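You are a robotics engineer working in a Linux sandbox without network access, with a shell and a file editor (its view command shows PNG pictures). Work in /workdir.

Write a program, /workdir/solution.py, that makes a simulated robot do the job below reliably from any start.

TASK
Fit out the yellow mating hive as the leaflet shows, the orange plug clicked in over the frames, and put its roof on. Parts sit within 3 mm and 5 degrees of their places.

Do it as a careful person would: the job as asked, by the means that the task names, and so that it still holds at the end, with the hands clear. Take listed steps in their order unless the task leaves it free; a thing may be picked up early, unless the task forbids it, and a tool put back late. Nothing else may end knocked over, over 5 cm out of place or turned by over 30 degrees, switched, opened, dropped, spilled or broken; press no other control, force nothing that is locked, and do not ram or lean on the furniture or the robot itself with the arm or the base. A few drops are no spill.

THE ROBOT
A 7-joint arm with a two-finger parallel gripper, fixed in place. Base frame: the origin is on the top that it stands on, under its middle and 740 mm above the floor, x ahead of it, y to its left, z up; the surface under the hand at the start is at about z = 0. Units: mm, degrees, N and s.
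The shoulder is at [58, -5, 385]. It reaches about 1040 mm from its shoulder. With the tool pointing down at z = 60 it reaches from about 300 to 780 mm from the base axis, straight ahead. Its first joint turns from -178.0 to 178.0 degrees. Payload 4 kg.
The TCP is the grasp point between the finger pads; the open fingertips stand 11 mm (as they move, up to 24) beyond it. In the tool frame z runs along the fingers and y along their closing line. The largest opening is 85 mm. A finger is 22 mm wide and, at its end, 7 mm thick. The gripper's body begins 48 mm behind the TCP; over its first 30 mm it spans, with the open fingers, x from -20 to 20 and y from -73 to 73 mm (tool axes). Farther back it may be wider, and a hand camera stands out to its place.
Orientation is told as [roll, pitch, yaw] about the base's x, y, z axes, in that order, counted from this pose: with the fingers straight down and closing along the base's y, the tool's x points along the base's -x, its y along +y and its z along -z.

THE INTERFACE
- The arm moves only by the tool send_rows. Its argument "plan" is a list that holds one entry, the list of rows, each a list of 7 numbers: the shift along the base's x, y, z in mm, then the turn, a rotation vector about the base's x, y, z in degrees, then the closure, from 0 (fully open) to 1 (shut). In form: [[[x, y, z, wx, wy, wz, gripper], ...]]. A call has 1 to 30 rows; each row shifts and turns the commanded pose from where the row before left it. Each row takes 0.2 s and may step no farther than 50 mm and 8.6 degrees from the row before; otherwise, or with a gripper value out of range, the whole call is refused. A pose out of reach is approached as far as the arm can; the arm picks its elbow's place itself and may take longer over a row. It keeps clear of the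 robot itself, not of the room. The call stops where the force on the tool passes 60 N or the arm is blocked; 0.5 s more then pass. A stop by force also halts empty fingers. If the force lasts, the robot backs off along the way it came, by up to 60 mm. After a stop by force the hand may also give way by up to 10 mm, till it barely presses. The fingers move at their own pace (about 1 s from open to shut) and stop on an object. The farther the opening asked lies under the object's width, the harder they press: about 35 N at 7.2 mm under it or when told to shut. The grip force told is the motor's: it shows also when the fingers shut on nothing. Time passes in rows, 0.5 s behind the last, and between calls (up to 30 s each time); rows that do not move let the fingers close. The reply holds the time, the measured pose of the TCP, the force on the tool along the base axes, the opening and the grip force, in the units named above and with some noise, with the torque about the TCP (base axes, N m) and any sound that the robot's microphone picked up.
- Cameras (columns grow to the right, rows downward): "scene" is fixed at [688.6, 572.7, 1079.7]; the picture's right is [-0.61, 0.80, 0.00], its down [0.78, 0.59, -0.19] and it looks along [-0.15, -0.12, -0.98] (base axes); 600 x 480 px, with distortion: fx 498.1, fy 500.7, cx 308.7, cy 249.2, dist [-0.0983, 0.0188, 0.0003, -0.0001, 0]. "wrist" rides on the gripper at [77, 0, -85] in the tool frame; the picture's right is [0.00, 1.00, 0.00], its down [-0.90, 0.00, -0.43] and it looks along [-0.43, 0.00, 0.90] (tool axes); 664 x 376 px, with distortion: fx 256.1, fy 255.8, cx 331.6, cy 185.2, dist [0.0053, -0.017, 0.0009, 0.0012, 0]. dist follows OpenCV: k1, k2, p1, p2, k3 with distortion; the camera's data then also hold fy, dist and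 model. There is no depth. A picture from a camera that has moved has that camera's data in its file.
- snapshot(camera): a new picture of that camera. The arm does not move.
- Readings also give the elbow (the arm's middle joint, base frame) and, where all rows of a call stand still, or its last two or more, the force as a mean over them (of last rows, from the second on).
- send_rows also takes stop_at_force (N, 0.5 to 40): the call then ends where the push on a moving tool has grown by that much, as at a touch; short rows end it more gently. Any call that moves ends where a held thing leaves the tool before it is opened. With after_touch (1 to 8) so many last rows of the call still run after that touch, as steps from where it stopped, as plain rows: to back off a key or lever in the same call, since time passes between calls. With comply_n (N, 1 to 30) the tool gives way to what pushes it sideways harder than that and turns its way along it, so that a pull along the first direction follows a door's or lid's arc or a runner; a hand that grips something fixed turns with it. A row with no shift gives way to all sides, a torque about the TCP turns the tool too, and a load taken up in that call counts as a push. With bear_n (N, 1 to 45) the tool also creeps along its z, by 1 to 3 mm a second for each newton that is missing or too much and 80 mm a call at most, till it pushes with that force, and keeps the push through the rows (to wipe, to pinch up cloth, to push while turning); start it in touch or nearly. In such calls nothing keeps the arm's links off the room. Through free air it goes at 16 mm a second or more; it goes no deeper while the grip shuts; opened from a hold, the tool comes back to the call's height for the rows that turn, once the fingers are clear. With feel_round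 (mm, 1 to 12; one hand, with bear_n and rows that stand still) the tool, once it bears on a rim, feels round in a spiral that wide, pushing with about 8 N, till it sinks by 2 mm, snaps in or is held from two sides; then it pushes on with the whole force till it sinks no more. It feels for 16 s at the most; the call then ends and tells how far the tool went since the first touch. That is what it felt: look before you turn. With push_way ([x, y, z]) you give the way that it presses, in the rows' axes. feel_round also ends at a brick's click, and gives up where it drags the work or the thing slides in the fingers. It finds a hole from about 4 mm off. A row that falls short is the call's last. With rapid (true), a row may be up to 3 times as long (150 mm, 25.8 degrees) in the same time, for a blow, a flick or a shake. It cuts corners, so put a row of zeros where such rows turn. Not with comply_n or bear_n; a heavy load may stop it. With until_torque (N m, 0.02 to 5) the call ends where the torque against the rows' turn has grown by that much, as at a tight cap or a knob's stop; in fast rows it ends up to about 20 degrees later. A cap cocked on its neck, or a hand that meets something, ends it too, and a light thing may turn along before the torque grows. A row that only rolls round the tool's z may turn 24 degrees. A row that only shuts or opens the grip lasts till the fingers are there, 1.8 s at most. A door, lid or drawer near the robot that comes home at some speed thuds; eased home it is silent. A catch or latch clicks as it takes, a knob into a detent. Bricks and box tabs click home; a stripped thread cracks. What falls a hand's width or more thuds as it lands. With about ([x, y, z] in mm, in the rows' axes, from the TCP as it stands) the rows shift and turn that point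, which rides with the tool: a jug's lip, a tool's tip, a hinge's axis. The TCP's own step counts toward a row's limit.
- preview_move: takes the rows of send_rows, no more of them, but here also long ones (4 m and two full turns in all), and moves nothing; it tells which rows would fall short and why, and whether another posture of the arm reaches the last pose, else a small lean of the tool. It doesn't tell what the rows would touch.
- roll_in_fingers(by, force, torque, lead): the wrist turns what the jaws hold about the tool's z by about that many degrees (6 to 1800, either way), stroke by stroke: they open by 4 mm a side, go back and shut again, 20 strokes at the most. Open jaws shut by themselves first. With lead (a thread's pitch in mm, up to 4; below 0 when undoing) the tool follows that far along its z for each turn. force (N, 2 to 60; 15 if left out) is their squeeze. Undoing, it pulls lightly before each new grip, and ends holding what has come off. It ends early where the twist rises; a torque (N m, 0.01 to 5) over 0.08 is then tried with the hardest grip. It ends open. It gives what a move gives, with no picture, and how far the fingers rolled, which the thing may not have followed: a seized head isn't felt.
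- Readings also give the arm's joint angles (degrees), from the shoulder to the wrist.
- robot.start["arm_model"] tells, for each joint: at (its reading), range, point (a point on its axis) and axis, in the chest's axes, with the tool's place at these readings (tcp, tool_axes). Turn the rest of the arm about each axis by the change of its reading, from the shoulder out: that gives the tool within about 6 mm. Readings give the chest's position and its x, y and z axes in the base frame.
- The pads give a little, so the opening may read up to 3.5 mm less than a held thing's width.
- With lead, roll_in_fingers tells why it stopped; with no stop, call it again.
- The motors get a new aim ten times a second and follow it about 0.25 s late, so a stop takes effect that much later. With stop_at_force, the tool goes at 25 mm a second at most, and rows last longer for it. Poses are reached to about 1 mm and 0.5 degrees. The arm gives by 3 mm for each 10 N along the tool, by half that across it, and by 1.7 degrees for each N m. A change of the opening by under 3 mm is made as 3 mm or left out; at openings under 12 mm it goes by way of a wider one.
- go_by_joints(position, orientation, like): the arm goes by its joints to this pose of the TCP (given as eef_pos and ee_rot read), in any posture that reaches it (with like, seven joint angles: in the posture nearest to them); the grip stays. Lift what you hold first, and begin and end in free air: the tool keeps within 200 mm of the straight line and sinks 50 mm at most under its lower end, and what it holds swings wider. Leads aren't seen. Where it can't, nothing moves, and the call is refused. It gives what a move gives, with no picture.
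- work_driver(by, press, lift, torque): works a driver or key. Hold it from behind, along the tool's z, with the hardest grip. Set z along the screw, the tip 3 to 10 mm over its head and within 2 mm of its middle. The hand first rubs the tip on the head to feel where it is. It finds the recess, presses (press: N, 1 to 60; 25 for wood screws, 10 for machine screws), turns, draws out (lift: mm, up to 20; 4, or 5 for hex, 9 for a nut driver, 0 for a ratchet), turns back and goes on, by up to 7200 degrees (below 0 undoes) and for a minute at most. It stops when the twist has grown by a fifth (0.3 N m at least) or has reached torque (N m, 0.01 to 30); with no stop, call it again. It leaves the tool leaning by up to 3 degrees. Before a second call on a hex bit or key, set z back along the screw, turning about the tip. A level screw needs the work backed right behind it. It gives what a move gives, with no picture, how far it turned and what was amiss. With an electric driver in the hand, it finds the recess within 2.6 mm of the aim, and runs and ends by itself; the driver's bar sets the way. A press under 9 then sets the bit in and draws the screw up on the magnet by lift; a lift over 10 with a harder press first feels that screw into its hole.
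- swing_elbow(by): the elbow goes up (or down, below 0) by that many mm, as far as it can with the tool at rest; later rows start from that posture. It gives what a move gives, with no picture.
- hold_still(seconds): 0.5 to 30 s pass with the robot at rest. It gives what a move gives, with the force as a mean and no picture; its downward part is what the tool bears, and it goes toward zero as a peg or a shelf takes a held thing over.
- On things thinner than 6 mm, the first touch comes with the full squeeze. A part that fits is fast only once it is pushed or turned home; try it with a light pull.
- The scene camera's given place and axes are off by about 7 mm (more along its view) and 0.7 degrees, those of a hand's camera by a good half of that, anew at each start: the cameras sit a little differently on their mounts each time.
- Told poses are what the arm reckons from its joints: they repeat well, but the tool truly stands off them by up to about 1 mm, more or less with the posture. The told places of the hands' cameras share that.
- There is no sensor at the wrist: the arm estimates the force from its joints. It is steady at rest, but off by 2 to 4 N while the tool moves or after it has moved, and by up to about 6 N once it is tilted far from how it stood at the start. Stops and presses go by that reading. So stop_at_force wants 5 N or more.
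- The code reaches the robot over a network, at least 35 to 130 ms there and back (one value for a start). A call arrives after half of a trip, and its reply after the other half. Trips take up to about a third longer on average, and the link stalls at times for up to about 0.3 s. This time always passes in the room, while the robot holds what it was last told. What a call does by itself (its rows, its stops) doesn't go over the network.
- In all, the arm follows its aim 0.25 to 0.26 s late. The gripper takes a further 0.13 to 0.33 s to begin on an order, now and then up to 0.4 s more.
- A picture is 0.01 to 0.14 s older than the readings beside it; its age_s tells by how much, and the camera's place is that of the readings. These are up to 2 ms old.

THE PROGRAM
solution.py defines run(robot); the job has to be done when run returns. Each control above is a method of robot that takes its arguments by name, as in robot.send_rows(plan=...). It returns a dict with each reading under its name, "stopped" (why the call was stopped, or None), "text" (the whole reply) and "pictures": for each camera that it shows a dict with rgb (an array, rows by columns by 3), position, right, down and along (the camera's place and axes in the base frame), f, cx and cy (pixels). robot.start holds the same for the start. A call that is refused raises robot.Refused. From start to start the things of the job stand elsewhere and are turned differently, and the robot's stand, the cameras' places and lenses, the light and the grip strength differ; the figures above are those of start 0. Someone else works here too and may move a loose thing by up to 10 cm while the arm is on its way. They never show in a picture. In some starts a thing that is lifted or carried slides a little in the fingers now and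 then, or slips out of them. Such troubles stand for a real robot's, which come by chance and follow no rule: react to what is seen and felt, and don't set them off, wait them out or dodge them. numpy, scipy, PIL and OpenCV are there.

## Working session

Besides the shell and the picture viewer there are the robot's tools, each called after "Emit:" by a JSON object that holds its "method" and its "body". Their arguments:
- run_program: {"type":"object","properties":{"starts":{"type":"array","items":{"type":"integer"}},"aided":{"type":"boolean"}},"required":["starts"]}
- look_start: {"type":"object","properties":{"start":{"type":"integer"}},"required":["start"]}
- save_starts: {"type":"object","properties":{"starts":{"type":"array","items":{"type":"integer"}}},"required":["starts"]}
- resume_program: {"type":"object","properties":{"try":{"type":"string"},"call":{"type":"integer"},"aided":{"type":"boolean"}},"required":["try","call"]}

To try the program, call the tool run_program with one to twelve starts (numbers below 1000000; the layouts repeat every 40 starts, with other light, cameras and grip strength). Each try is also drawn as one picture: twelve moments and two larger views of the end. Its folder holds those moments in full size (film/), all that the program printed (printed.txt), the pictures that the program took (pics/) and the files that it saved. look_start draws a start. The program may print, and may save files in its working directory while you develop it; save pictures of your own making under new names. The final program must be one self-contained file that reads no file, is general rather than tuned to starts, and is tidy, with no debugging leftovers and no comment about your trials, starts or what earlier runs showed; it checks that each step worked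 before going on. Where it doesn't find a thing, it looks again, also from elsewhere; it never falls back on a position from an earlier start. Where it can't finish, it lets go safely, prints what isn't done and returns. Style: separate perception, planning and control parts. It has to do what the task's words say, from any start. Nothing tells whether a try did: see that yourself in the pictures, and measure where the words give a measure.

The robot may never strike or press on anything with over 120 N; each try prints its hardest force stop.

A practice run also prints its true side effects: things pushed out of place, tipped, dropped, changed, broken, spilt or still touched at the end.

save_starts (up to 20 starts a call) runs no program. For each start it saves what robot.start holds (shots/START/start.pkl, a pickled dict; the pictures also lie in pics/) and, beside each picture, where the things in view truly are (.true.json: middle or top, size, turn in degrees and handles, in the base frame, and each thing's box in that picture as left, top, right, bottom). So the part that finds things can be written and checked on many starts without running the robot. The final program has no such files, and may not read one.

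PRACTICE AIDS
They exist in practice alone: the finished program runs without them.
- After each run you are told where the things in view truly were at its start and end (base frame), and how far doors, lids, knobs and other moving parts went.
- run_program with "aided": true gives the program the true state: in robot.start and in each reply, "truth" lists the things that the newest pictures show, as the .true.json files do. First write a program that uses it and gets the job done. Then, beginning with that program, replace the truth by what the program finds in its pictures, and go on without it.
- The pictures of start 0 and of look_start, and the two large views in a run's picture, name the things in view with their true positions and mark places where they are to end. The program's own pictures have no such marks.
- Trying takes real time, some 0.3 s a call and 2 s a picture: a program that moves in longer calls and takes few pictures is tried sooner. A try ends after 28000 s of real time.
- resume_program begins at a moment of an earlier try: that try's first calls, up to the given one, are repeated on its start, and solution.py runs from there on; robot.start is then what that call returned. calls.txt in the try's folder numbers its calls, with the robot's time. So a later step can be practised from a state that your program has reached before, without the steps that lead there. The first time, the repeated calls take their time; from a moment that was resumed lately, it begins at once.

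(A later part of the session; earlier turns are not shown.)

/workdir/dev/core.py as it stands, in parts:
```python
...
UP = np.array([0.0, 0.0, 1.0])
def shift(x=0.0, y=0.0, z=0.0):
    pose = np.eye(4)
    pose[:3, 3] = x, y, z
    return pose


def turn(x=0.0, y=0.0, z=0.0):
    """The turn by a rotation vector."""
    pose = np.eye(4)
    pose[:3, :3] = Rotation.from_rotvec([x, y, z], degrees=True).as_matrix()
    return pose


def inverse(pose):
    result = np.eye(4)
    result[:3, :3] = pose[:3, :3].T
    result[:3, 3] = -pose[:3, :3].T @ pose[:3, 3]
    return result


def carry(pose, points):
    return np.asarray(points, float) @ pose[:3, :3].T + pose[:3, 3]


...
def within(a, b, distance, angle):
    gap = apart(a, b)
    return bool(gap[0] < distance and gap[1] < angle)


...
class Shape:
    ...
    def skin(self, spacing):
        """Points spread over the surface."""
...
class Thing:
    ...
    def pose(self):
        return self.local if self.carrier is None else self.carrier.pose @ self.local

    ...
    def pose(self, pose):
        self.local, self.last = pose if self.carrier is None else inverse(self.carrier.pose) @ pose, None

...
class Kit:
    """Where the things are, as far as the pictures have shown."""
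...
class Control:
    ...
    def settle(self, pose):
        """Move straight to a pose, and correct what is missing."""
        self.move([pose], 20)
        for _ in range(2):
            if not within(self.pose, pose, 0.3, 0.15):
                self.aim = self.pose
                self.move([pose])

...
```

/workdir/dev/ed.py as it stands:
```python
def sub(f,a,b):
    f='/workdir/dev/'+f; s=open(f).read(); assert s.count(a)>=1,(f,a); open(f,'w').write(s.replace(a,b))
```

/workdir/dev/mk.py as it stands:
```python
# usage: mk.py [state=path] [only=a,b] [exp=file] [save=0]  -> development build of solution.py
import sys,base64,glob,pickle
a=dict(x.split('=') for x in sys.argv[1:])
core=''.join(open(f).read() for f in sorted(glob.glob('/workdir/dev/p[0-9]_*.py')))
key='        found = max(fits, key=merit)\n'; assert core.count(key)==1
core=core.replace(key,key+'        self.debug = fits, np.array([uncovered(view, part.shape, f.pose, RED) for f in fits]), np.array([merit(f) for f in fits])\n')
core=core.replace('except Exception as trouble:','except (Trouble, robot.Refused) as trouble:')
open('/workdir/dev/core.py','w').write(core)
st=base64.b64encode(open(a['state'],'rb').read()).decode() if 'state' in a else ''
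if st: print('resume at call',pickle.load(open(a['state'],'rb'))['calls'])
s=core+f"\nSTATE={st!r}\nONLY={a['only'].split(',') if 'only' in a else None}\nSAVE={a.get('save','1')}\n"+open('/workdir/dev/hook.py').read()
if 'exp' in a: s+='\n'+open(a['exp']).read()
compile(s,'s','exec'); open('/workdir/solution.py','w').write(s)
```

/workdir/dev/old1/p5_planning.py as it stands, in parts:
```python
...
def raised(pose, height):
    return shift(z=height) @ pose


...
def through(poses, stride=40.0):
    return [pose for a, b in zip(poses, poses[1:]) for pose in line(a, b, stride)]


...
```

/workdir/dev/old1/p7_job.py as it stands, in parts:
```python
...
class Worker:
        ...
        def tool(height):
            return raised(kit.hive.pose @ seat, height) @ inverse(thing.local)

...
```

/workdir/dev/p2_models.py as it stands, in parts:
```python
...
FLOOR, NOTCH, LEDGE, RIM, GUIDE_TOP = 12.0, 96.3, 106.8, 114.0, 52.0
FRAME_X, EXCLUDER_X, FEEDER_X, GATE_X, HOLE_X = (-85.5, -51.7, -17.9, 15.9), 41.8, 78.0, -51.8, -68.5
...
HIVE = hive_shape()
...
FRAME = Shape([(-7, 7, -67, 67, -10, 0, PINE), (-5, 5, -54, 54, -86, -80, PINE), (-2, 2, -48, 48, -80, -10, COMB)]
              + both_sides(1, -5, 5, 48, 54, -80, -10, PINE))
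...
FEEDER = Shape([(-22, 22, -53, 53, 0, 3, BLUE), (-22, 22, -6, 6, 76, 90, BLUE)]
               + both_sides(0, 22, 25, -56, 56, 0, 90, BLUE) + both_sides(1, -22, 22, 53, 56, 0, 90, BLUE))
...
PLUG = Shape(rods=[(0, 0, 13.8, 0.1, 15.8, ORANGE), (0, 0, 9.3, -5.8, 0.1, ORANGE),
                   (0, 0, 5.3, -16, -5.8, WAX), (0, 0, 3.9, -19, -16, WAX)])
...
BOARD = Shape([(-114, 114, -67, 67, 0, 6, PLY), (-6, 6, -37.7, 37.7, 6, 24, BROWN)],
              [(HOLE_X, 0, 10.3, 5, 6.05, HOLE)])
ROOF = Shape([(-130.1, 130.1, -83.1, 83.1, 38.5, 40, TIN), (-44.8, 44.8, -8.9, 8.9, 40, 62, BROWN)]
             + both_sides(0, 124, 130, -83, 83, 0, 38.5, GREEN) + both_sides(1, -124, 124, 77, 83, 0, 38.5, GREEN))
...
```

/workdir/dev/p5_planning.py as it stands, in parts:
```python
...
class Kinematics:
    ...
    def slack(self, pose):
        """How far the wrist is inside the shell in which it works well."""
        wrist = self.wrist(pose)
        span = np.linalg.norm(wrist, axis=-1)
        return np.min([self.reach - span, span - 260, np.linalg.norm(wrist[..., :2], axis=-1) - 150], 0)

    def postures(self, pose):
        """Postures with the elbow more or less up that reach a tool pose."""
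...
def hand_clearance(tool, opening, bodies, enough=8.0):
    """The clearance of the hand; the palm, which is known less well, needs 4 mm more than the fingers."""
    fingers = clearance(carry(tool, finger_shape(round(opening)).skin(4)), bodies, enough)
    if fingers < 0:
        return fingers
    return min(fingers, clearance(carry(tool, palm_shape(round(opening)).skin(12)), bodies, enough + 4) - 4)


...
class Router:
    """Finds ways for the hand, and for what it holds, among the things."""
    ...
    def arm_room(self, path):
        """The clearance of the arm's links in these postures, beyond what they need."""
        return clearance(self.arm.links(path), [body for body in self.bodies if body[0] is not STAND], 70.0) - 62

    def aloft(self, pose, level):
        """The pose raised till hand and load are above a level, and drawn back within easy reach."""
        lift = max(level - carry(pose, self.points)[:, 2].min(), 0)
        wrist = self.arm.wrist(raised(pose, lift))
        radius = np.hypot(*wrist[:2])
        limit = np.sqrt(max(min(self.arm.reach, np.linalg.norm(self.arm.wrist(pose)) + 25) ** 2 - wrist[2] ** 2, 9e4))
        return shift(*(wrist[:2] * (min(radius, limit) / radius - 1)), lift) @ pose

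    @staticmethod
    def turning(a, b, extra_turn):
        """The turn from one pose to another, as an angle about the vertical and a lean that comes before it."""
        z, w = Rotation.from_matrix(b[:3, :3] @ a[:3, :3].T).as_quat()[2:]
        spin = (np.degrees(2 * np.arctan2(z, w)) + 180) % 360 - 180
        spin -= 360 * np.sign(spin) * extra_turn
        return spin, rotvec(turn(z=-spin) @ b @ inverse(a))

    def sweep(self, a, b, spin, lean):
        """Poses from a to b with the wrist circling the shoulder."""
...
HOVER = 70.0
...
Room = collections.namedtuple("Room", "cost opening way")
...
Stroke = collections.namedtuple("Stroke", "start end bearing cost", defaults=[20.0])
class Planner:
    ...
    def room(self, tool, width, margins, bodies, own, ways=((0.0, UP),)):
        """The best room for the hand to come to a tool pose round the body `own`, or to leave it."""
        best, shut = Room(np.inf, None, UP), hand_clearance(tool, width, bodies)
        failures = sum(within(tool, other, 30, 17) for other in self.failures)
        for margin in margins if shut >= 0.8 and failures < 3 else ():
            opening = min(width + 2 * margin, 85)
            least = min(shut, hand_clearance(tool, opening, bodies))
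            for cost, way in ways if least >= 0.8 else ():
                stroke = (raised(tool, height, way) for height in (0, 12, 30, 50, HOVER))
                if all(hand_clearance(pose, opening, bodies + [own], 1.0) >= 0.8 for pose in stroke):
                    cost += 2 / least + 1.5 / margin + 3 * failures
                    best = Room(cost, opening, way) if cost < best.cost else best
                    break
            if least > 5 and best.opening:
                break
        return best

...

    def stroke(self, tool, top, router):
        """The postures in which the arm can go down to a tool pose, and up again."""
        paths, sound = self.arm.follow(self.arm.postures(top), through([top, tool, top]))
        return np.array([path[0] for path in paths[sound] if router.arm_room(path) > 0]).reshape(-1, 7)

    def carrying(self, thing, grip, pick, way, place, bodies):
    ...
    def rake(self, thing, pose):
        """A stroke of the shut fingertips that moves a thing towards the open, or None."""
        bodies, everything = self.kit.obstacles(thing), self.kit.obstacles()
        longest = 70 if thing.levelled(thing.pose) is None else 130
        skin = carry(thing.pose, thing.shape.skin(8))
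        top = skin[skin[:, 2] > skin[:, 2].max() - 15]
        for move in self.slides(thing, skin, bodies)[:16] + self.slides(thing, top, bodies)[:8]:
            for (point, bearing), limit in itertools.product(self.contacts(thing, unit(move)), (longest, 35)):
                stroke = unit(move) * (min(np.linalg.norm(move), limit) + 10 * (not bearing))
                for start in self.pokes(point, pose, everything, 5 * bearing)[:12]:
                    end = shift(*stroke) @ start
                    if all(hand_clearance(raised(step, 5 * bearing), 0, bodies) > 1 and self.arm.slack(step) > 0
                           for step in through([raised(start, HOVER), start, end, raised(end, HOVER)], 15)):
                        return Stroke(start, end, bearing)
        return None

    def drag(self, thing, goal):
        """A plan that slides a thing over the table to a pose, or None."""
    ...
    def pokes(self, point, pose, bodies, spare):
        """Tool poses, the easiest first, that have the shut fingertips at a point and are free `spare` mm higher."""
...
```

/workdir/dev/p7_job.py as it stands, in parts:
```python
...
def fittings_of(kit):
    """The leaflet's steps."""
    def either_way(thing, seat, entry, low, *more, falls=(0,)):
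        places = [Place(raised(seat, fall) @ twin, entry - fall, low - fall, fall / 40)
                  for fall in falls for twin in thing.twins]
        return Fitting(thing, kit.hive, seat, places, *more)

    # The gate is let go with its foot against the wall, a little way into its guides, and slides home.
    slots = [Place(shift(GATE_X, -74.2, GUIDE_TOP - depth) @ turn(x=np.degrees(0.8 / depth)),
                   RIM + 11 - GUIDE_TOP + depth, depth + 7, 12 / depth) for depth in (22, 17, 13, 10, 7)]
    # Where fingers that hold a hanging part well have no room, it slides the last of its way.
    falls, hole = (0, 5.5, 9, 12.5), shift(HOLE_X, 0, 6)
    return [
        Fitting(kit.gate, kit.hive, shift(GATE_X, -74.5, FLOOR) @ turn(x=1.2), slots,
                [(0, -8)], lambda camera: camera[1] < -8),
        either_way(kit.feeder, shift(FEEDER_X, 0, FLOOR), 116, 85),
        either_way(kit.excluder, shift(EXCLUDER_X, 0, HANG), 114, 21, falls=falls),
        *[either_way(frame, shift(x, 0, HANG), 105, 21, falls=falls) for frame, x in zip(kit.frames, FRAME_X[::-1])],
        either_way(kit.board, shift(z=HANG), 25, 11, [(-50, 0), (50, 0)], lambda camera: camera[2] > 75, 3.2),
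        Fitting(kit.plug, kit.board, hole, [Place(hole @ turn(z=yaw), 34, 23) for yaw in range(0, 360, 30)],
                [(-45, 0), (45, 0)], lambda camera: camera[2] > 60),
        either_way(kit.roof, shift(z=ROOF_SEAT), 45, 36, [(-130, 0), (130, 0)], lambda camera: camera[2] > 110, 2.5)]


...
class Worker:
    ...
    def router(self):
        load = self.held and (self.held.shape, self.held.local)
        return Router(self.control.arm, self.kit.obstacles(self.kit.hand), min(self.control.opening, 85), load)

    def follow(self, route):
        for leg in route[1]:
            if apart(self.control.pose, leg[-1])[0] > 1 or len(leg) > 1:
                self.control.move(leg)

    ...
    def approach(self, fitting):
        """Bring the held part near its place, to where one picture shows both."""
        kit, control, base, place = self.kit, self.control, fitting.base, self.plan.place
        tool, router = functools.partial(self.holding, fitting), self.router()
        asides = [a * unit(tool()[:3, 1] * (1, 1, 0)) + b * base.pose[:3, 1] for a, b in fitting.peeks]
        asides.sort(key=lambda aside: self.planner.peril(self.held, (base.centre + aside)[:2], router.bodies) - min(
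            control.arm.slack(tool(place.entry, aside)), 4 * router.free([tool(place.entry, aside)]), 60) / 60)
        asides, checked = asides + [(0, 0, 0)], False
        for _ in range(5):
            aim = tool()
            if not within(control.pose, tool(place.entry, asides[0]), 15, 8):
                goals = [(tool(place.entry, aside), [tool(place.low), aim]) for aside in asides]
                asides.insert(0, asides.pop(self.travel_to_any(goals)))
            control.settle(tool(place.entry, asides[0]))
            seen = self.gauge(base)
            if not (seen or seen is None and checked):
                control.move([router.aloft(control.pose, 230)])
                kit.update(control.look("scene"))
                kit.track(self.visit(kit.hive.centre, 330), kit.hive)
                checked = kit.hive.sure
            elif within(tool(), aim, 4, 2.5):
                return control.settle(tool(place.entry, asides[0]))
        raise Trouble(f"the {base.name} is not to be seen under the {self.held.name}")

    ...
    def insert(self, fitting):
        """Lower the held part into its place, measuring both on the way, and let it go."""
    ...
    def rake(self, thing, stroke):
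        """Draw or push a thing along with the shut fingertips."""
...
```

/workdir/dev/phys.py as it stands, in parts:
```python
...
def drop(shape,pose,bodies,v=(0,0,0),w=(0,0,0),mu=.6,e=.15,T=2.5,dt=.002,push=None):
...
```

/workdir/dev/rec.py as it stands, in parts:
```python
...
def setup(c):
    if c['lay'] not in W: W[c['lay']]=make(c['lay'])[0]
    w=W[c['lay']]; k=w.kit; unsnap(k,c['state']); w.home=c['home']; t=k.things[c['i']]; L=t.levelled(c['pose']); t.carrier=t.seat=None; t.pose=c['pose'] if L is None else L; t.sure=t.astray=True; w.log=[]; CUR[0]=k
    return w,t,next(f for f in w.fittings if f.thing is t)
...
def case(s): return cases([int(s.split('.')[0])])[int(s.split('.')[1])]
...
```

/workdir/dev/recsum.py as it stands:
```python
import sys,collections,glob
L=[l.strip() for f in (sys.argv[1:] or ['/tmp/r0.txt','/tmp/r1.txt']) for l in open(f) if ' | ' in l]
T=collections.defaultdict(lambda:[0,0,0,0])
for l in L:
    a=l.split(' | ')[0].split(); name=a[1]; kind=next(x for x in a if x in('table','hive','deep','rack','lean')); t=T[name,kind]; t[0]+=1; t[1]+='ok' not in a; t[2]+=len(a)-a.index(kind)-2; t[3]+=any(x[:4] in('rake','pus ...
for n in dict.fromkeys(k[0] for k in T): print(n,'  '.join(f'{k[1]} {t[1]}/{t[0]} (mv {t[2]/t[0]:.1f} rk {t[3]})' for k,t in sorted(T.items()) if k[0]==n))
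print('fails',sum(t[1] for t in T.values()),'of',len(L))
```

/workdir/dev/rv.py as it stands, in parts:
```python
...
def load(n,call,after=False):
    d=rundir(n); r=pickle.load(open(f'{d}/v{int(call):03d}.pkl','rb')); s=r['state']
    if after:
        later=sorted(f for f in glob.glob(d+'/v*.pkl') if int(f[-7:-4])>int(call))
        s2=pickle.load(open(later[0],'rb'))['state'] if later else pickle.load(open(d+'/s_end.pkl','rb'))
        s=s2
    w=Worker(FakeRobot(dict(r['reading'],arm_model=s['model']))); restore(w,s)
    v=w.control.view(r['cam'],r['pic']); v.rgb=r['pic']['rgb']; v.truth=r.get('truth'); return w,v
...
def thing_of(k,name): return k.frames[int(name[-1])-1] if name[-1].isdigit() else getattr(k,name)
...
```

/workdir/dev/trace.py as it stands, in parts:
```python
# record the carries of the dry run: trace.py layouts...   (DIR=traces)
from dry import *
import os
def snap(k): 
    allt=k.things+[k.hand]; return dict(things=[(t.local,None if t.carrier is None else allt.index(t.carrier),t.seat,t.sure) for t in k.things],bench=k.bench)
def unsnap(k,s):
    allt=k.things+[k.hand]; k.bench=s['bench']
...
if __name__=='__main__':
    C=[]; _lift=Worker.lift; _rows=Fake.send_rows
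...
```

```bash
cd /workdir/dev; cat dry.py | cut -c1-240; cat par.sh; cat phys.py | cut -c1-200 | head -70; ls -lt tr2 traces | head -12
```

```text
# dry run of the whole job: ideal arm, perception replaced by the truth.  dry.py start[:seed] ...
from tv import *
import core, types, traceback
class Refused(Exception): pass
class Fake:
    Refused=Refused
    def __init__(s,r):
        s.start=r; s.K=Kinematics(r['arm_model'],np.array(r['chest position'])); s.q=np.array(r['joint angles'],float); s.T=pose_of_reading(r); s.w=85.; s.block=0; s.ev=[]; s.t=0; s.text=''
    def read(s): 
        t,s.text=s.text,''
        return {'eef_pos':s.T[:3,3].tolist(),'ee_rot':angles_of_pose(s.T).tolist(),'joint angles':s.q.tolist(),'gripper_width':s.w,'force':np.zeros(3),'stopped':None,'text':t}
    def send_rows(s,plan,**k):
        for r in plan[0]:
            assert np.linalg.norm(r[:3])<=50 and np.linalg.norm(r[3:6])<=8.6,r
            s.T=nudged(s.T,np.array(r[:6])); q,ok=s.K.approach(s.q[None],s.T,4); s.q=q[0]; s.t+=.2
            if not ok[0] or s.K.margin(s.q)<-5:
                if not (s.ev and s.ev[-1].startswith('LIMIT')): s.ev.append('LIMIT'+str(s.q.round())+''.join(x.name[:6]+'.' for x in traceback.extract_stack()[-6:-3]))
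                for _ in range(30): s.q=s.K.approach(np.clip(s.q,s.K.low+2,s.K.high-2)[None],s.T,2)[0][0]
            s.w=max(85*(1-r[6]),s.block)
        s.t+=.7; return s.read()
    def go_by_joints(s,position,orientation,like):
        like=np.array(like); p=s.W.router().plain(s.q,like)
        s.ev.append(('swing' if p else 'REFUSED')+('*' if s.W.held else ''))
        if not p: raise Refused('no')
        s.q=like; s.T=pose_of_reading(dict(eef_pos=position,ee_rot=orientation)); s.t+=6; return s.read()
def track(s,v,t):
    t.sure|=v.tool is not None; return True
Kit.track=track; Kit.gauge=lambda s,v,t:True; Kit.learn=Kit.update=lambda *a,**k:None
Kit.find=lambda s,v,t,*a:Fit(1,100,t.pose); Kit.plausible=lambda *a:True
Control.look=lambda s,n:types.SimpleNamespace(tool=s.pose.copy() if n=='wrist' else None)
def survey(s):
    vs=[]
    for d in (300,240,240): vs.append(s.visit(s.kit.hive.centre,d,vs))
    s.kit.hive.sure=True; s.kit.mark_bench()
Worker.survey=survey
def press(s,most): s.clicked=True
Control.press=press
_pinch,_regain,_shunt,_lay,_let,_free=Worker.pinch,Worker.regain,Worker.shunt,Worker.lay_down,Worker.let_go,Worker.free
def pinch(s,t,p):
    R=s.control.robot; so=s.control.set_opening
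    def o(x): R.block=p.grip.width if x==0 else 0; so(x)
    s.control.set_opening=o
    try: return _pinch(s,t,p)
    finally: del s.control.set_opening
def let(s,*a): s.control.robot.block=0; return _let(s,*a)
def regain(s,e):
    s.control.robot.ev.append(f'TROUBLE({e})'); _regain(s,e); s.control.robot.block=0
    if sum(x.startswith('TROUBLE') for x in s.control.robot.ev)>3: raise Hopeless('gave up')
def shunt(s,*f): s.control.robot.ev.append('shunt'); r=_shunt(s,*f); s.control.robot.block=0; return r
def lay(s,*a): s.control.robot.ev.append('stage'); return _lay(s,*a)
Worker.pinch,Worker.regain,Worker.shunt,Worker.lay_down,Worker.let_go=pinch,regain,shunt,lay,let
def make(i,seed=0):
    k,K,r=true_kit(i); R=Fake(r); w=Worker(R); R.W=w; rng=np.random.default_rng([seed,i])
    for a,b in zip(w.kit.things[:9],k.things[:9]):
        if b.known: a.pose=b.pose
    if seed:
        w.kit.mark_bench()
        for t in (w.kit.hive,w.kit.feeder,w.kit.board,w.kit.roof,w.kit.gate,w.kit.plug,w.kit.rack):
            if t.known and rng.random()<.35:
                for _ in range(30):
                    P=shift(*carry(turn(z=rng.uniform(0,360)),(rng.uniform(20,100),0,0)))@turned_about(t.pose,t.centre,z=rng.uniform(-15,15))
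                    c=carry(P,t.shape.centre)
                    if np.hypot(*c[:2])<max(np.hypot(*t.centre[:2])+10,600) and clearance(carry(P,w.kit.laden(t).skin(8)),w.kit.obstacles(t),20.,False)>15 and w.kit.inland(c)>min(30,w.kit.inland(t.centre)-30): t.pose=P; break
    return w,R
def go(w,R,tag):
    out=''; t0=time.time()
    for name,step in w.steps():
        t=getattr(w.kit,name.split()[-1],None)
        if isinstance(t,Thing) and not t.known: t.carrier=w.kit.hive; f=[f for f in fittings_of(w.kit) if f.thing is t][0]; t.carrier,t.local,t.sure=f.base,f.seat,True; out+=f' |{name} unknown'; continue
        R.ev=[]; t1=time.time()
        try: step()
        except Trouble as e: out+=f' |{name} FAIL {e} {R.ev}'; break
        ev=[e for e in R.ev if e!='swing']
        if ev or time.time()-t1>20: out+=f' |{name} {" ".join(ev)} {time.time()-t1:.0f}s'
    print(f'{tag} [{time.time()-t0:.0f}s]',out,flush=True)
if __name__=='__main__':
    import os; seed=int(os.environ.get('SEED',0))
    for i in map(int,sys.argv[1:]): go(*make(i,seed),i)
#!/bin/bash
export OMP_NUM_THREADS=1 OPENBLAS_NUM_THREADS=1; (python $1 $(seq 0 2 39) > /tmp/a.txt 2>&1 & python $1 $(seq 1 2 39) > /tmp/b.txt 2>&1; wait); sort -s -n -k1,1 /tmp/a.txt /tmp/b.txt
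# a small rigid-body drop model of my own shapes, to make fallen poses for testing the planner
from core import *
from scipy.ndimage import map_coordinates
import os,pickle,hashlib
CELL=1.5; _sdf={}; _mass={}
def sdf(shape):
    if id(shape) not in _sdf:
        f='/tmp/sdf_'+hashlib.md5(np.c_[shape.low,shape.high].tobytes()).hexdigest()+'.npy'; lo=shape.low.min(0)-6; n=np.ceil((shape.high.max(0)+6-lo)/CELL).astype(int)+1
        if os.path.exists(f): D=np.load(f)
        else:
            from scipy.ndimage import distance_transform_edt as edt
            g=np.stack(np.meshgrid(*[lo[i]+CELL*np.arange(n[i]) for i in range(3)],indexing='ij'),-1).reshape(-1,3)
            D=np.concatenate([shape.distance(g[i:i+20000]) for i in range(0,len(g),20000)]).reshape(n).astype(np.float32)
            D=np.minimum(D,np.where(D<=0,-(edt(D<=0)-1)*CELL,99)).astype(np.float32); np.save(f,D)
        _sdf[id(shape)]=lo,D
    return _sdf[id(shape)]
def mass(shape):
    if id(shape) not in _mass:
        p=np.random.default_rng(0).uniform(shape.low.min(0),shape.high.max(0),(60000,3)); p=p[shape.distance(p)<0]; c=p.mean(0); p=p-c
        I=np.eye(3)*(p**2).sum(1).mean()-p.T@p/len(p); pts=shape.skin(4 if shape.radius<100 else 5)
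        if shape is PLUG: pts=shape.skin(1.5)
        _mass[id(shape)]=c,np.linalg.inv(I),pts-c
    return _mass[id(shape)]
E6=np.vstack([np.zeros(3),np.eye(3)*.4,-np.eye(3)*.4])
def drop(shape,pose,bodies,v=(0,0,0),w=(0,0,0),mu=.6,e=.15,T=2.5,dt=.002,push=None):
    c,Ii,pts=mass(shape); x=carry(pose,c); R=pose[:3,:3].copy(); v=np.array(v,float); w=np.array(w,float); calm=0
    B=[(carry(P,s.centre),s.radius,P,*sdf(s)) for s,P in bodies if s.radius<300 and np.linalg.norm(carry(P,s.centre)-x)<s.radius+450]
    if push is not None:
        way=(push[1]-push[0])[:3,3]; Tp=np.linalg.norm(way)/60; T+=Tp; F=finger_shape(0); B.append(None)
    for step in range(int(T/dt)):
        vs=[]
        if push is not None:
            if step*dt<Tp: Pf=shift(*way*step*dt/Tp)@push[0]; B[-1]=(carry(Pf,F.centre),F.radius,Pf,*sdf(F)); calm=0
            else: B.pop(); push=None
        v[2]-=9810*dt; r=pts@R.T; p=x+r; m=.5+1.3*dt*(np.linalg.norm(v)+np.linalg.norm(w)*shape.radius)
        k=np.flatnonzero(p[:,2]<m); ds=[p[k,2]]; ns=[np.tile(UP,(len(k),1))]; rs=[r[k]]; vs=[np.zeros((len(k),3))]
        for cc,rad,P,lo,D in B:
            if np.linalg.norm(cc-x)>rad+shape.radius+20: continue
            g=((p-P[:3,3])@P[:3,:3]-lo)/CELL; k=np.flatnonzero(((g>1)&(g<np.array(D.shape)-2)).all(1))
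            if not len(k): continue
            i=(g[k]+.5).astype(int); k=k[D[i[:,0],i[:,1],i[:,2]]<m+1]
            if not len(k): continue
            d=map_coordinates(D,(g[k][None]+E6[:,None]).reshape(-1,3).T,order=1).reshape(7,-1); ok=d[0]<m
            ds.append(d[0][ok]); ns.append(unit((d[1:4]-d[4:7]).T[ok])@P[:3,:3].T); rs.append(r[k][ok]); vs.append(np.tile(way/Tp if push is not None and P is Pf else 0*UP,(ok.sum(),1)))
        d,n,r,u=np.concatenate(ds),np.vstack(ns),np.vstack(rs),np.vstack(vs)
        if len(d):
            vn=((v+np.cross(w,r)-u)*n).sum(1); o=np.argsort(d+vn*dt); d,n,r,vn,u=d[o],n[o],r[o],vn[o],u[o]
            _,k=np.unique(np.c_[(r@R)//(shape.radius/3),np.round(n*1.2)]@np.array([1,13,169,2200,11000,55000.]),True); k=np.sort(k)[:24]; d,n,r,vn,u=d[k],n[k],r[k],vn[k],u[k]
            t1=unit(np.cross(n,(.3,.5,.81))); t2=np.cross(n,t1); ax=np.stack([n,t1,t2],1); J=np.concatenate([ax,np.cross(r[:,None],ax)],2).reshape(-1,6)
            Mi=np.eye(6); Mi[3:,3:]=R@Ii@R.T; A=J@Mi@J.T; b=(J@np.r_[v,w]).reshape(-1,3)-(ax@u[:,:,None])[...,0]
            b[:,0]+=np.where(d>0,d/dt,np.maximum(.15*(d+.1)/dt,-40)*(d<-.1)); b[:,0]+=e*vn*((d+vn*dt<0)&(vn<-150)&(d<1.5)); b=b.ravel()
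            s=1/np.linalg.eigvalsh(Mi@J.T@J+(Mi@J.T@J).T).max()*1.6; s=1/np.abs(np.linalg.eigvals(Mi@J.T@J)).max(); lam=np.zeros(len(b)); y=lam
            for it in range(40):
                z=(y-s*(A@y+b)).reshape(-1,3); z[:,0]=np.maximum(z[:,0],0); z[:,1:]*=np.minimum(1,mu*z[:,0]/(np.hypot(z[:,1],z[:,2])+1e-9))[:,None]
                z=z.ravel(); y=z+it/(it+3)*(z-lam); lam=z
            dv=Mi@J.T@lam; v=v+dv[:3]; w=(w+dv[3:])*(.99 if shape is PLUG else .999)
        x=x+v*dt; R=Rotation.from_rotvec(w*dt).as_matrix()@R
        calm=calm+1 if np.linalg.norm(v)+np.linalg.norm(w)*shape.radius<9 else 0
        if calm>50: break
    P=shift(*x); P[:3,:3]=R
    return P@shift(*-c),step*dt
if __name__=='__main__':
    import time; np.set_printoptions(precision=2,suppress=True); rng=np.random.default_rng(0)
    for name,s,P in [('frame',FRAME,shift(300,0,230)),('ex',EXCLUDER,shift(0,0,230)),('ex90',EXCLUDER,shift(0,0,230)@turn(z=88)),('gate',GATE,shift(0,0,140)),('gate',GATE,shift(300,0,140)),('feeder',F
        for _ in range(2):
            t=time.time(); Q,tt=drop(s,P@turn(*rng.normal(0,2,3)),[(HIVE,np.eye(4))],rng.normal(0,40,3),rng.normal(0,.5,3)); print(name,carry(Q,s.centre),Q[2,:3],f'{tt:.2f}s cpu {time.time()-t:.1f}',f
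tr2:
total 7424
-rw-r--r-- 1 agent agent  15674 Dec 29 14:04 c39.pkl
-rw-r--r-- 1 agent agent  16792 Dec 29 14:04 c38.pkl
-rw-r--r-- 1 agent agent  14495 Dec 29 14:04 c37.pkl
-rw-r--r-- 1 agent agent  17586 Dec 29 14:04 c35.pkl
-rw-r--r-- 1 agent agent  15343 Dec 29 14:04 c36.pkl
-rw-r--r-- 1 agent agent  16752 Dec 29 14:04 c34.pkl
-rw-r--r-- 1 agent agent  16797 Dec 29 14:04 c33.pkl
-rw-r--r-- 1 agent agent  16615 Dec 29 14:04 c32.pkl
-rw-r--r-- 1 agent agent  15534 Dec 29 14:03 c31.pkl
-rw-r--r-- 1 agent agent  17691 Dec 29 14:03 c30.pkl
```

```bash
cd /workdir/dev; export OMP_NUM_THREADS=1; python mk.py; cat > ht.py <<'EOF'
from trace import *
import collections
D=sys.argv[1]; H=collections.defaultdict(list); k=Kit()
for i in range(40):
    for c in pickle.load(open(f'{D}/{i}.pkl','rb')):
        t=k.things[c['i']]; P=c['poses']
        if not P: continue
        sk=t.shape.skin(20); H[t.name.split()[0]].append((max(carry(p,sk)[:,2].min() for p in P),len(P)))
for n,h in H.items():
    h=np.array(h); print(n,len(h),'rows',h[:,1].mean().round(),np.histogram(h[:,0],[0,100,145,165,190,240,400])[0])
EOF
python ht.py tr2; (DIR=tr2 timeout 560 python rec.py 0 roof crown > /tmp/r0.txt 2>&1 & DIR=tr2 timeout 560 python rec.py 1 roof crown > /tmp/r1.txt 2>&1; wait); python recsum.py; grep -h -v " ok " /tmp/r0.txt /tmp/r1.txt | cut -c1-150 | head -40
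```

```text
gate 65 rows 58.0 [15 25  0 24  0  1]
feeder 40 rows 80.0 [ 0 39  0  1  0  0]
excluder 40 rows 68.0 [ 0 40  0  0  0  0]
frame 160 rows 64.0 [  0 160   0   0   0   0]
crown 46 rows 63.0 [ 3 36  0  5  2  0]
plug 61 rows 55.0 [16 34  0 11  0  0]
roof 40 rows 97.0 [ 0  0  0 31  8  1]
crown hive 0/31 (mv 0.9 rk 0)  lean 7/17 (mv 2.9 rk 7)  table 0/44 (mv 1.2 rk 0)
roof hive 18/18 (mv 0.0 rk 0)  lean 39/39 (mv 0.0 rk 0)  table 22/22 (mv 0.0 rk 0)
fails 86 of 171
0.22 roof table LOOP  | h[-72, -333, 31] up[-0.0, 0.0, 1.0] r1008 0s
1.22 roof lean LOOP  | h[-1, 140, 81] up[-0.0, -0.7, 0.7] r609 0s
2.25 roof table LOOP  | h[-326, -28, 31] up[0.0, -0.0, 1.0] r981 0s
3.23 roof hive LOOP  | h[-3, 3, 125] up[0.0, 0.0, 1.0] r557 0s
4.25 roof table LOOP  | h[-296, -77, 31] up[-0.0, 0.0, 1.0] r939 0s
5.17 crown board lean LOOP rake(73/70) push(12/45) push(78/80) push(52/80) push(22/80) push(17/80) push(16/80) push(14/80) push(18/80) | h[110, 154, 1
5.21 roof table LOOP  | h[48, 165, 31] up[-0.0, 0.0, 1.0] r757 0s
6.23 roof table LOOP  | h[-105, 374, 31] up[-0.0, -0.0, 1.0] r993 0s
7.21 roof lean LOOP  | h[34, -294, 33] up[-0.0, -0.0, -1.0] r409 0s
8.21 roof lean LOOP  | h[7, -139, 81] up[0.0, -0.7, 0.7] r635 0s
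9.23 roof lean LOOP  | h[57, -206, 62] up[0.0, -0.7, -0.7] r569 0s
10.23 roof table LOOP  | h[336, 80, 31] up[-0.0, 0.0, 1.0] r937 0s
11.23 roof table LOOP  | h[311, -59, 31] up[-0.0, -0.0, 1.0] r921 0s
12.25 roof hive LOOP  | h[8, -66, 128] up[0.2, -0.4, 0.9] r600 0s
13.25 roof hive LOOP  | h[0, 37, 123] up[-0.0, 0.4, 0.9] r588 0s
14.19 crown board lean FAIL rake(70/70) push(40/80) push(56/80) push(70/80) push(30/40) | h[29, -162, 13] up[-0.1, 0.0, -1.0] r591 29s
14.25 roof table LOOP  | h[343, -120, 31] up[0.0, -0.0, 1.0] r904 0s
15.27 roof hive LOOP  | h[-1, 64, 113] up[0.1, -0.8, 0.6] r658 0s
16.17 crown board lean FAIL push(74/80) push(71/80) push(73/80) push(71/80) push(71/80) | h[22, 155, 12] up[0.0, 0.0, -1.0] r598 32s
16.21 roof lean LOOP  | h[-26, 243, 67] up[0.0, -0.7, -0.7] r635 0s
17.23 roof lean LOOP  | h[-8, 77, 126] up[0.1, -0.9, 0.5] r673 0s
18.27 roof lean LOOP  | h[-118, 107, 103] up[-0.4, 0.3, 0.9] r583 0s
19.23 roof hive LOOP  | h[2, -61, 113] up[0.0, -0.6, 0.8] r626 0s
20.25 roof lean LOOP  | h[5, 175, 60] up[0.1, -0.5, -0.8] r547 0s
21.21 roof lean LOOP  | h[-2, 97, 86] up[0.0, 0.8, 0.6] r560 0s
22.23 roof table LOOP  | h[-230, 229, 31] up[0.0, -0.0, 1.0] r931 0s
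23.25 roof hive LOOP  | h[1, -2, 145] up[-0.0, -0.0, 1.0] r675 0s
24.21 roof table LOOP  | h[-298, -174, 31] up[-0.0, 0.0, 1.0] r829 0s
25.25 roof hive LOOP  | h[-9, 27, 139] up[-0.2, 0.3, 0.9] r670 0s
26.21 roof hive LOOP  | h[-7, 46, 134] up[0.1, -0.3, 0.9] r727 0s
27.25 roof lean LOOP  | h[46, 251, 32] up[0.0, 0.3, -1.0] r507 0s
28.19 roof hive LOOP  | h[0, 31, 126] up[-0.0, -0.4, 0.9] r526 0s
29.25 roof lean LOOP  | h[0, -144, 81] up[0.0, -0.7, 0.7] r598 0s
30.27 roof hive LOOP  | h[0, 23, 127] up[0.0, -0.2, 1.0] r711 0s
31.23 roof lean LOOP  | h[0, 139, 81] up[0.0, -0.7, 0.7] r570 0s
32.19 crown board lean FAIL push(53/60) shunt | h[10, 143, 12] up[-0.0, 0.0, -1.0] r524 37s
32.25 roof hive LOOP  | h[-6, 13, 138] up[-0.2, 0.2, 1.0] r631 0s
33.19 crown board lean LOOP push(42/80) push(24/80) push(19/80) push(23/80) push(34/80) push(19/60) push(8/40) rake(72/70) push(8/45) | h[109, -156, 1
33.25 roof table LOOP  | h[355, -13, 31] up[-0.0, 0.0, 1.0] r970 0s
34.25 roof hive LOOP  | h[-3, 2, 145] up[0.0, -0.0, 1.0] r598 0s
```

```bash
cd /workdir/dev; export OMP_NUM_THREADS=1; sed -i 's/w.log=\[\]; CUR\[0\]=k/w.log=[]; CUR[0]=k; w.control.clicked=t is k.roof/' rec.py; (DIR=tr2 timeout 570 python rec.py 0 roof > /tmp/r0.txt 2>&1 & DIR=tr2 timeout 570 python rec.py 1 roof > /tmp/r1.txt 2>&1; wait); python recsum.py; cat /tmp/r0.txt /tmp/r1.txt | grep -v " table ok seat" | sort -n | sed -E 's/\([0-9,\/]+\)//g' | cut -c1-130
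```

```text
roof hive 0/18 (mv 1.0 rk 0)  lean 13/39 (mv 3.1 rk 13)  table 0/22 (mv 1.0 rk 0)
fails 13 of 79
1.22 roof lean ok seat | h[-1, 140, 81] up[-0.0, -0.7, 0.7] r609 2s
1.23 roof hive ok seat | h[1, 73, 105] up[-0.1, -0.9, 0.4] r640 4s
3.23 roof hive ok seat | h[-3, 3, 125] up[0.0, 0.0, 1.0] r557 1s
4.24 roof lean LOOP push push push push rake rake rake rake rake | h[-1, 237, 69] up[-0.0, -0.8, -0.6] r532 78s
7.21 roof lean LOOP push push rake push push push push push push | h[34, -294, 33] up[-0.0, -0.0, -1.0] r409 64s
8.20 roof lean FAIL push push rake rake push | h[30, -242, 54] up[0.0, -0.6, -0.8] r592 47s
8.21 roof lean ok seat | h[7, -139, 81] up[0.0, -0.7, 0.7] r635 1s
9.22 roof lean ok lay0 seat | h[1, -88, 86] up[-0.0, -0.8, 0.6] r570 9s
9.23 roof lean FAIL push push rake shunt | h[57, -206, 62] up[0.0, -0.7, -0.7] r569 36s
10.22 roof lean ok seat | h[6, -136, 81] up[-0.0, -0.7, 0.7] r554 1s
11.22 roof hive ok seat | h[-1, -15, 134] up[0.0, -0.1, 1.0] r661 0s
12.24 roof hive ok seat | h[0, -2, 145] up[0.0, -0.0, 1.0] r618 0s
12.25 roof hive ok seat | h[8, -66, 128] up[0.2, -0.4, 0.9] r600 0s
13.25 roof hive ok seat | h[0, 37, 123] up[-0.0, 0.4, 0.9] r588 0s
14.24 roof lean ok seat | h[7, -110, 85] up[-0.0, -0.8, 0.6] r593 0s
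15.26 roof lean ok seat | h[-8, 121, 84] up[-0.0, -0.8, 0.6] r630 1s
15.27 roof hive ok seat | h[-1, 64, 113] up[0.1, -0.8, 0.6] r658 1s
16.20 roof lean LOOP push push push push push push push push push | h[-29, 251, 71] up[-0.0, -0.8, -0.6] r636 78s
16.21 roof lean LOOP push push push push push push push push push | h[-26, 243, 67] up[0.0, -0.7, -0.7] r635 77s
17.23 roof lean ok seat | h[-8, 77, 126] up[0.1, -0.9, 0.5] r673 1s
18.26 roof hive ok seat | h[-6, 44, 137] up[-0.1, 0.4, 0.9] r698 1s
18.27 roof lean ok seat | h[-118, 107, 103] up[-0.4, 0.3, 0.9] r583 1s
19.22 roof lean ok seat | h[0, -122, 81] up[0.0, -0.7, 0.7] r597 1s
19.23 roof hive ok seat | h[2, -61, 113] up[0.0, -0.6, 0.8] r626 1s
20.24 roof lean ok seat | h[-164, 54, 100] up[0.4, -0.2, 0.9] r728 1s
20.25 roof lean FAIL push push rake push shunt | h[5, 175, 60] up[0.1, -0.5, -0.8] r547 47s
21.20 roof lean ok seat | h[-1, 112, 85] up[0.0, 0.8, 0.6] r548 1s
21.21 roof lean ok seat | h[-2, 97, 86] up[0.0, 0.8, 0.6] r560 1s
23.25 roof hive ok seat | h[1, -2, 145] up[-0.0, -0.0, 1.0] r675 1s
24.20 roof hive ok seat | h[0, 10, 129] up[0.0, -0.2, 1.0] r558 1s
25.24 roof lean ok seat | h[9, 108, 85] up[-0.0, 0.8, 0.6] r635 1s
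25.25 roof hive ok seat | h[-9, 27, 139] up[-0.2, 0.3, 0.9] r670 1s
26.21 roof hive ok seat | h[-7, 46, 134] up[0.1, -0.3, 0.9] r727 1s
27.24 roof lean ok seat | h[1, 132, 81] up[-0.0, -0.7, 0.7] r613 1s
27.25 roof lean LOOP push push push push push push push push push | h[46, 251, 32] up[0.0, 0.3, -1.0] r507 62s
28.18 roof lean ok seat | h[-5, 142, 81] up[-0.0, -0.7, 0.7] r465 1s
28.19 roof hive ok seat | h[0, 31, 126] up[-0.0, -0.4, 0.9] r526 1s
29.24 roof lean ok seat | h[40, -143, 81] up[0.0, -0.7, 0.7] r635 1s
29.25 roof lean ok seat | h[0, -144, 81] up[0.0, -0.7, 0.7] r598 1s
30.26 roof lean ok seat | h[-207, 55, 96] up[0.4, -0.2, 0.9] r845 0s
30.27 roof hive ok seat | h[0, 23, 127] up[0.0, -0.2, 1.0] r711 1s
31.22 roof lean ok seat | h[-102, 92, 104] up[0.3, -0.5, 0.8] r673 1s
31.23 roof lean ok seat | h[0, 139, 81] up[0.0, -0.7, 0.7] r570 1s
32.24 roof lean FAIL push push rake shunt | h[-9, 191, 32] up[-0.0, 0.3, -1.0] r544 34s
32.25 roof hive ok seat | h[-6, 13, 138] up[-0.2, 0.2, 1.0] r631 1s
33.24 roof lean ok seat | h[33, 133, 84] up[-0.0, 0.8, 0.6] r671 1s
34.24 roof lean ok seat | h[-227, -4, 92] up[0.4, 0.1, 0.9] r783 0s
34.25 roof hive ok seat | h[-3, 2, 145] up[0.0, -0.0, 1.0] r598 1s
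35.26 roof lean LOOP rake rake rake push push push push rake push | h[28, 211, 37] up[-0.1, 0.2, -1.0] r546 71s
35.27 roof lean FAIL push push push push push push push push | h[37, 222, 43] up[-0.3, -0.0, -1.0] r536 76s
36.22 roof lean ok seat | h[10, -148, 81] up[-0.0, 0.7, 0.7] r546 1s
36.23 roof lean ok seat | h[96, 195, 86] up[0.4, 0.0, 0.9] r832 0s
37.21 roof lean FAIL push push push | h[-16, -228, 32] up[0.0, 0.3, -1.0] r610 31s
38.24 roof lean LOOP push push push push push push push push push | h[2, -258, 32] up[0.0, 0.3, -1.0] r436 85s
38.25 roof hive ok seat | h[0, -38, 123] up[-0.0, -0.4, 0.9] r670 1s
39.22 roof lean ok seat | h[-245, 27, 86] up[0.4, -0.0, 0.9] r890 0s
39.23 roof lean ok seat | h[-1, 141, 81] up[-0.0, -0.7, 0.7] r641 1s
```

```bash
cd /workdir/dev; export OMP_NUM_THREADS=1; cat > fl1.py <<'EOF'
from phys import *
import sys
rng=np.random.default_rng(0); name=sys.argv[1]
if name=='roof': S,B,Z,Y=ROOF,[(HIVE,np.eye(4)),(BOARD,shift(z=107.8)),(PLUG,shift(HOLE_X,0,113.8))],(137,146,175,230),(60,80,100,120,140,155)
else: S,B,Z,Y=BOARD,[(HIVE,np.eye(4)),(FEEDER,shift(FEEDER_X,0,FLOOR))]+[(FRAME,shift(x,0,107.8)) for x in FRAME_X],(122,133,175),(60,80,95,110,125,138)
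for z in Z:
    out=[]
    for y in Y:
        s=''
        for k in range(4):
            Q,_=drop(S,shift(rng.normal(0,10),y*(1 if k%2 else -1),z)@turn(*rng.normal(0,2,3)),B,rng.normal(0,25,3),rng.normal(0,.5,3))
            s+='X' if Q[2,2]<0.05 else '_' if Q[2,2]>.99 else 's' if Q[2,2]<.5 else '/'
        out.append(f'{y}:{s}')
    print(name,z,*out,flush=True)
EOF
(timeout 550 python fl1.py roof > /tmp/a.txt & timeout 550 python fl1.py board > /tmp/b.txt; wait); cat /tmp/a.txt /tmp/b.txt; grep -n "^BOARD\|^PLUG\|^HIVE" -A3 p2_models.py | cut -c1-150
```

```text
roof 137 60:/X// 80:XXX/ 100://XX 120:X/// 140://// 155:////
roof 146 60:X/XX 80:/XX/ 100://XX 120:XX/X 140://// 155:/_/_
roof 175 60:s/XX 80:XX/X 100:XXXX 120:X/// 140://// 155:////
roof 230 60:XXXX 80:XX/X 100:XXX/ 120:/X/X 140://// 155:///_
board 122 60:____ 80:XXXX 95:XXsX 110:sssX 125://// 138:/_//
board 133 60:____ 80:XXXX 95:XXXX 110:ssss 125:ss// 138:///_
board 175 60:____ 80:XXXX 95:XsXX 110:sX/s 125://// 138:/_//
133:HIVE = hive_shape()
134-SHADOW = Shape([(-105, 105, -58, 58, FLOOR, NOTCH - 3, HOLE)])  # where it is too dark to see once parts hang there
135-
136-# Frames and the excluder have their origin in the middle of the top bar's upper face.
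--
156:PLUG = Shape(rods=[(0, 0, 13.8, 0.1, 15.8, ORANGE), (0, 0, 9.3, -5.8, 0.1, ORANGE),
157-                   (0, 0, 5.3, -16, -5.8, WAX), (0, 0, 3.9, -19, -16, WAX)])
158-REST = Shape(rods=[(0, 0, 23, 0, 24, BROWN), (0, 0, 10.5, 23, 24.05, HOLE)])
159:BOARD = Shape([(-114, 114, -67, 67, 0, 6, PLY), (-6, 6, -37.7, 37.7, 6, 24, BROWN)],
160-              [(HOLE_X, 0, 10.3, 5, 6.05, HOLE)])
161-ROOF = Shape([(-130.1, 130.1, -83.1, 83.1, 38.5, 40, TIN), (-44.8, 44.8, -8.9, 8.9, 40, 62, BROWN)]
162-             + both_sides(0, 124, 130, -83, 83, 0, 38.5, GREEN) + both_sides(1, -124, 124, 77, 83, 0, 38.5, GREEN))
```

```bash
cd /workdir/dev; export OMP_NUM_THREADS=1; cat > zone.py <<'EOF'
from trace import *
import collections
D=sys.argv[1]; k=Kit()
for name,lo,hi,xx in (('roof',55,127,150),('crown board',70,115,140)):
    tot=bad=n=0; per=[]
    for i in range(40):
        for c in pickle.load(open(f'{D}/{i}.pkl','rb')):
            t=k.things[c['i']]
            if t.name!=name or not c['poses']: continue
            unsnap(k,c['state']); h=np.array([carry(inverse(k.hive.pose)@p,t.shape.centre) for p in c['poses']])
            z=(np.abs(h[:,1])>lo)&(np.abs(h[:,1])<hi)&(np.abs(h[:,0])<xx); tot+=len(h); bad+=z.sum(); per.append(int(z.sum()))
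    print(name,'rows',tot,'in zone',bad,per)
EOF
python zone.py tr2; python - <<'EOF'
from rec import *
import rec
rec.D='tr2'
for s in '4.24 7.21 8.20 9.23 16.20 16.21 20.25 27.25 32.24 35.26 35.27 37.21 38.24'.split():
    c=case(s); w,t,f=setup(c); print(s,carry(inverse(w.kit.hive.pose)@c['at'],t.shape.centre).round(),end='; ')
EOF
```

```text
roof rows 3867 in zone 843 [21, 22, 22, 15, 20, 15, 23, 22, 21, 23, 20, 21, 22, 22, 15, 22, 20, 22, 24, 22, 22, 22, 22, 15, 22, 22, 22, 22, 22, 20, 21, 22, 22, 22, 22, 24, 24, 17, 22, 22]
crown board rows 2914 in zone 106 [0, 3, 0, 3, 2, 3, 3, 2, 2, 2, 4, 2, 3, 3, 1, 3, 0, 3, 2, 3, 0, 0, 9, 10, 3, 3, 2, 0, 0, 0, 3, 3, 2, 2, 0, 4, 2, 10, 4, 0, 0, 0, 0, 2, 0, 3]
4.24 [-23. 127. 206.]; 7.21 [  -0. -130.  178.]; 8.20 [   0. -130.  206.]; 9.23 [ 95. -90. 206.]; 16.20 [ -0. 130. 178.]; 16.21 [ -0. 130. 178.]; 20.25 [  0.  77. 174.]; 27.25 [-36. 114. 206.]; 32.24 [ -0.  91. 175.]; 35.26 [  0.  82. 174.]; 35.27 [  0.  87. 175.]; 37.21 [ -0. -72. 174.]; 38.24 [  78. -100.  206.]; 
```

```bash
cd /workdir/dev; export OMP_NUM_THREADS=1; cat > /tmp/e.py <<'EOF'
import sys; sys.path.insert(0,'/workdir/dev')
from ed import sub
f='p7_job.py'
sub(f,'[(-130, 0), (130, 0)]','[(-150, 0), (150, 0)]')
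sub(f,'''                return control.settle(tool(place.entry, asides[0]))
''','''                return control.settle(tool(place.entry, asides[0] if self.held is kit.gate else (0, 0, 0)))
''')
sub(f,'''        """Bring the held part near its place, to where one picture shows both."""''','''        """Bring the held part over its place, by way of a pose in which one picture shows both."""''')
f='p5_planning.py'
sub(f,'''                for start in self.pokes(point, pose, everything, 5 * bearing)[:12]:
                    end = shift(*stroke) @ start
                    if all(hand_clearance(raised(step, 5 * bearing), 0, bodies) > 1 and self.arm.slack(step) > 0
                           for step in through([raised(start, HOVER), start, end, raised(end, HOVER)], 15)):
                        return Stroke(start, end, bearing)
''','''                for start in self.pokes(point, pose, everything, 5 * bearing)[:12]:
                    end = shift(*stroke) @ start
                    steps = through([raised(start, HOVER), start, end, raised(end, HOVER)], 15)
                    if not self.setbacks(start) and all(
                            hand_clearance(raised(step, 5 * bearing), 0, bodies) > 1 and self.arm.slack(step) > 0
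                            for step in steps) and len(self.following(steps, Router(self.arm, everything, 0))):
                        return Stroke(start, end, bearing)
''')
sub(f,'''        best, shut = Room(np.inf, None, UP), hand_clearance(tool, width, bodies)
        failures = sum(within(tool, other, 30, 17) for other in self.failures)
''','''        best, shut, failures = Room(np.inf, None, UP), hand_clearance(tool, width, bodies), self.setbacks(tool)
''')
sub(f,'''    @staticmethod
    def lifts(thing, start, bodies):''','''    def setbacks(self, tool):
        """How often there has been trouble near a tool pose."""
        return sum(within(tool, other, 30, 17) for other in self.failures)

    @staticmethod
    def lifts(thing, start, bodies):''')
sub(f,'''    def stroke(self, tool, top, router):
        """The postures in which the arm can go down to a tool pose, and up again."""
        paths, sound = self.arm.follow(self.arm.postures(top), through([top, tool, top]))
        return np.array([path[0] for path in paths[sound] if router.arm_room(path) > 0]).reshape(-1, 7)
''','''    def following(self, poses, router):
        """The postures from which the arm can follow these tool poses, clear of all things."""
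        paths, sound = self.arm.follow(self.arm.postures(poses[0]), poses)
        return np.array([path[0] for path in paths[sound] if router.arm_room(path) > 0]).reshape(-1, 7)

    def stroke(self, tool, top, router):
        """The postures in which the arm can go down to a tool pose, and up again."""
        return self.following(through([top, tool, top]), router)
''')
EOF
python /tmp/e.py; python mk.py; ls ../runs/049_start200/s_*; cat > rf2.py <<'EOF'
from rv import *
w,v=load(sys.argv[1],sys.argv[2]); k=w.kit; t=thing_of(k,sys.argv[3]); t0=time.time()
print(t.centre,t.pose[2,:3]); s=w.planner.rake(t,w.control.pose); print(s and (s.start[:3,3],s.end[:3,3],s.start[:3,2],s.bearing),time.time()-t0)
EOF
python rf2.py 49.200 568 roof
```

```text
../runs/049_start200/s_546.pkl
../runs/049_start200/s_561.pkl
../runs/049_start200/s_566.pkl
../runs/049_start200/s_571.pkl
../runs/049_start200/s_575.pkl
../runs/049_start200/s_579.pkl
../runs/049_start200/s_583.pkl
../runs/049_start200/s_587.pkl
../runs/049_start200/s_591.pkl
../runs/049_start200/s_595.pkl
../runs/049_start200/s_599.pkl
../runs/049_start200/s_603.pkl
../runs/049_start200/s_607.pkl
../runs/049_start200/s_611.pkl
../runs/049_start200/s_615.pkl
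../runs/049_start200/s_619.pkl
../runs/049_start200/s_623.pkl
../runs/049_start200/s_627.pkl
../runs/049_start200/s_631.pkl
../runs/049_start200/s_635.pkl
../runs/049_start200/s_639.pkl
../runs/049_start200/s_643.pkl
../runs/049_start200/s_647.pkl
../runs/049_start200/s_651.pkl
../runs/049_start200/s_end.pkl
../runs/049_start200/s_roof.pkl
[669.51 558.31  79.39] [-0.   -0.69  0.72]
(array([520.8 , 657.37,  34.99]), array([559.77, 634.87,  34.99]), array([ 0.64,  0.  , -0.77]), False) 8.82975721359253
```

```bash
cd /workdir/dev; python mk.py state=../runs/049_start200/s_561.pkl only=roof
```

```text
resume at call 561
```

Emit:
{"method": "resume_program", "body": {"try": "049_start200", "call": 561, "aided": true}}

```text
start 200: the program ran to its end; ended at 1288 s after 252 calls; force stops 0; side effects: pw roof on the floor; picture: runs/050_start200/film.png
truly, at the start (base frame, mm): yellow mating hive middle [563.0, 440.0, 57.0], turned 110.0 degrees; little comb frame middle [376.0, 490.0, 51.0], turned 175.0 degrees; little comb frame middle [336.0, 494.0, 51.0], turned 175.0 degrees; little comb frame middle [296.0, 497.0, 51.0], turned 175.0 degrees; little comb frame middle [256.0, 501.0, 51.0], turned 175.0 degrees; white queen excluder middle [218.0, 504.0, 55.0], turned 175.0 degrees; red entrance gate middle [299.0, 309.0, 3.0], turned 169.0 degrees; blue bee feeder middle [443.0, 224.0, 45.0], turned -127.0 degrees; plywood crown board middle [818.0, 265.0, 12.0], turned 0.0 degrees; tin hive roof middle [893.0, 468.0, 31.0], turned -1.0 degrees; orange cell plug middle [372.0, 339.0, 14.0], turned -80.0 degrees; hive leaflet middle [555.0, 47.0, 133.0], turned -180.0 degrees
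truly, at the end (base frame, mm): yellow mating hive middle [561.0, 439.0, 57.0], turned 110.0 degrees; red entrance gate middle [645.0, 415.0, 52.0], turned 110.0 degrees; plywood crown board middle [549.0, 434.0, 120.0], turned 110.0 degrees; tin hive roof middle [558.0, 1108.0, -708.0], turned -66.0 degrees; orange cell plug middle [572.0, 369.0, 113.0], turned -160.0 degrees; hive leaflet middle [555.0, 47.0, 133.0], turned -180.0 degrees; wooden plug rest middle [280.0, 244.0, 12.0], turned -180.0 degrees
[563  842s]  > free roof
[565  860s] TROUBLE there is no free way
[568  861s]  > free roof
[569  877s] TROUBLE there is no free way
[572  879s]  > free roof
[586  917s]  > hunt roof
[652 1038s] TROUBLE the roof is not to be seen
[655 1040s]  > hunt roof
[736 1171s] TROUBLE the roof is not to be seen
[739 1173s]  > hunt roof
[811 1286s] TROUBLE the roof is not to be seen
Stopped: the roof is not to be seen. Not done: roof.
[813 1288s] END cpu 135 shots 72
```

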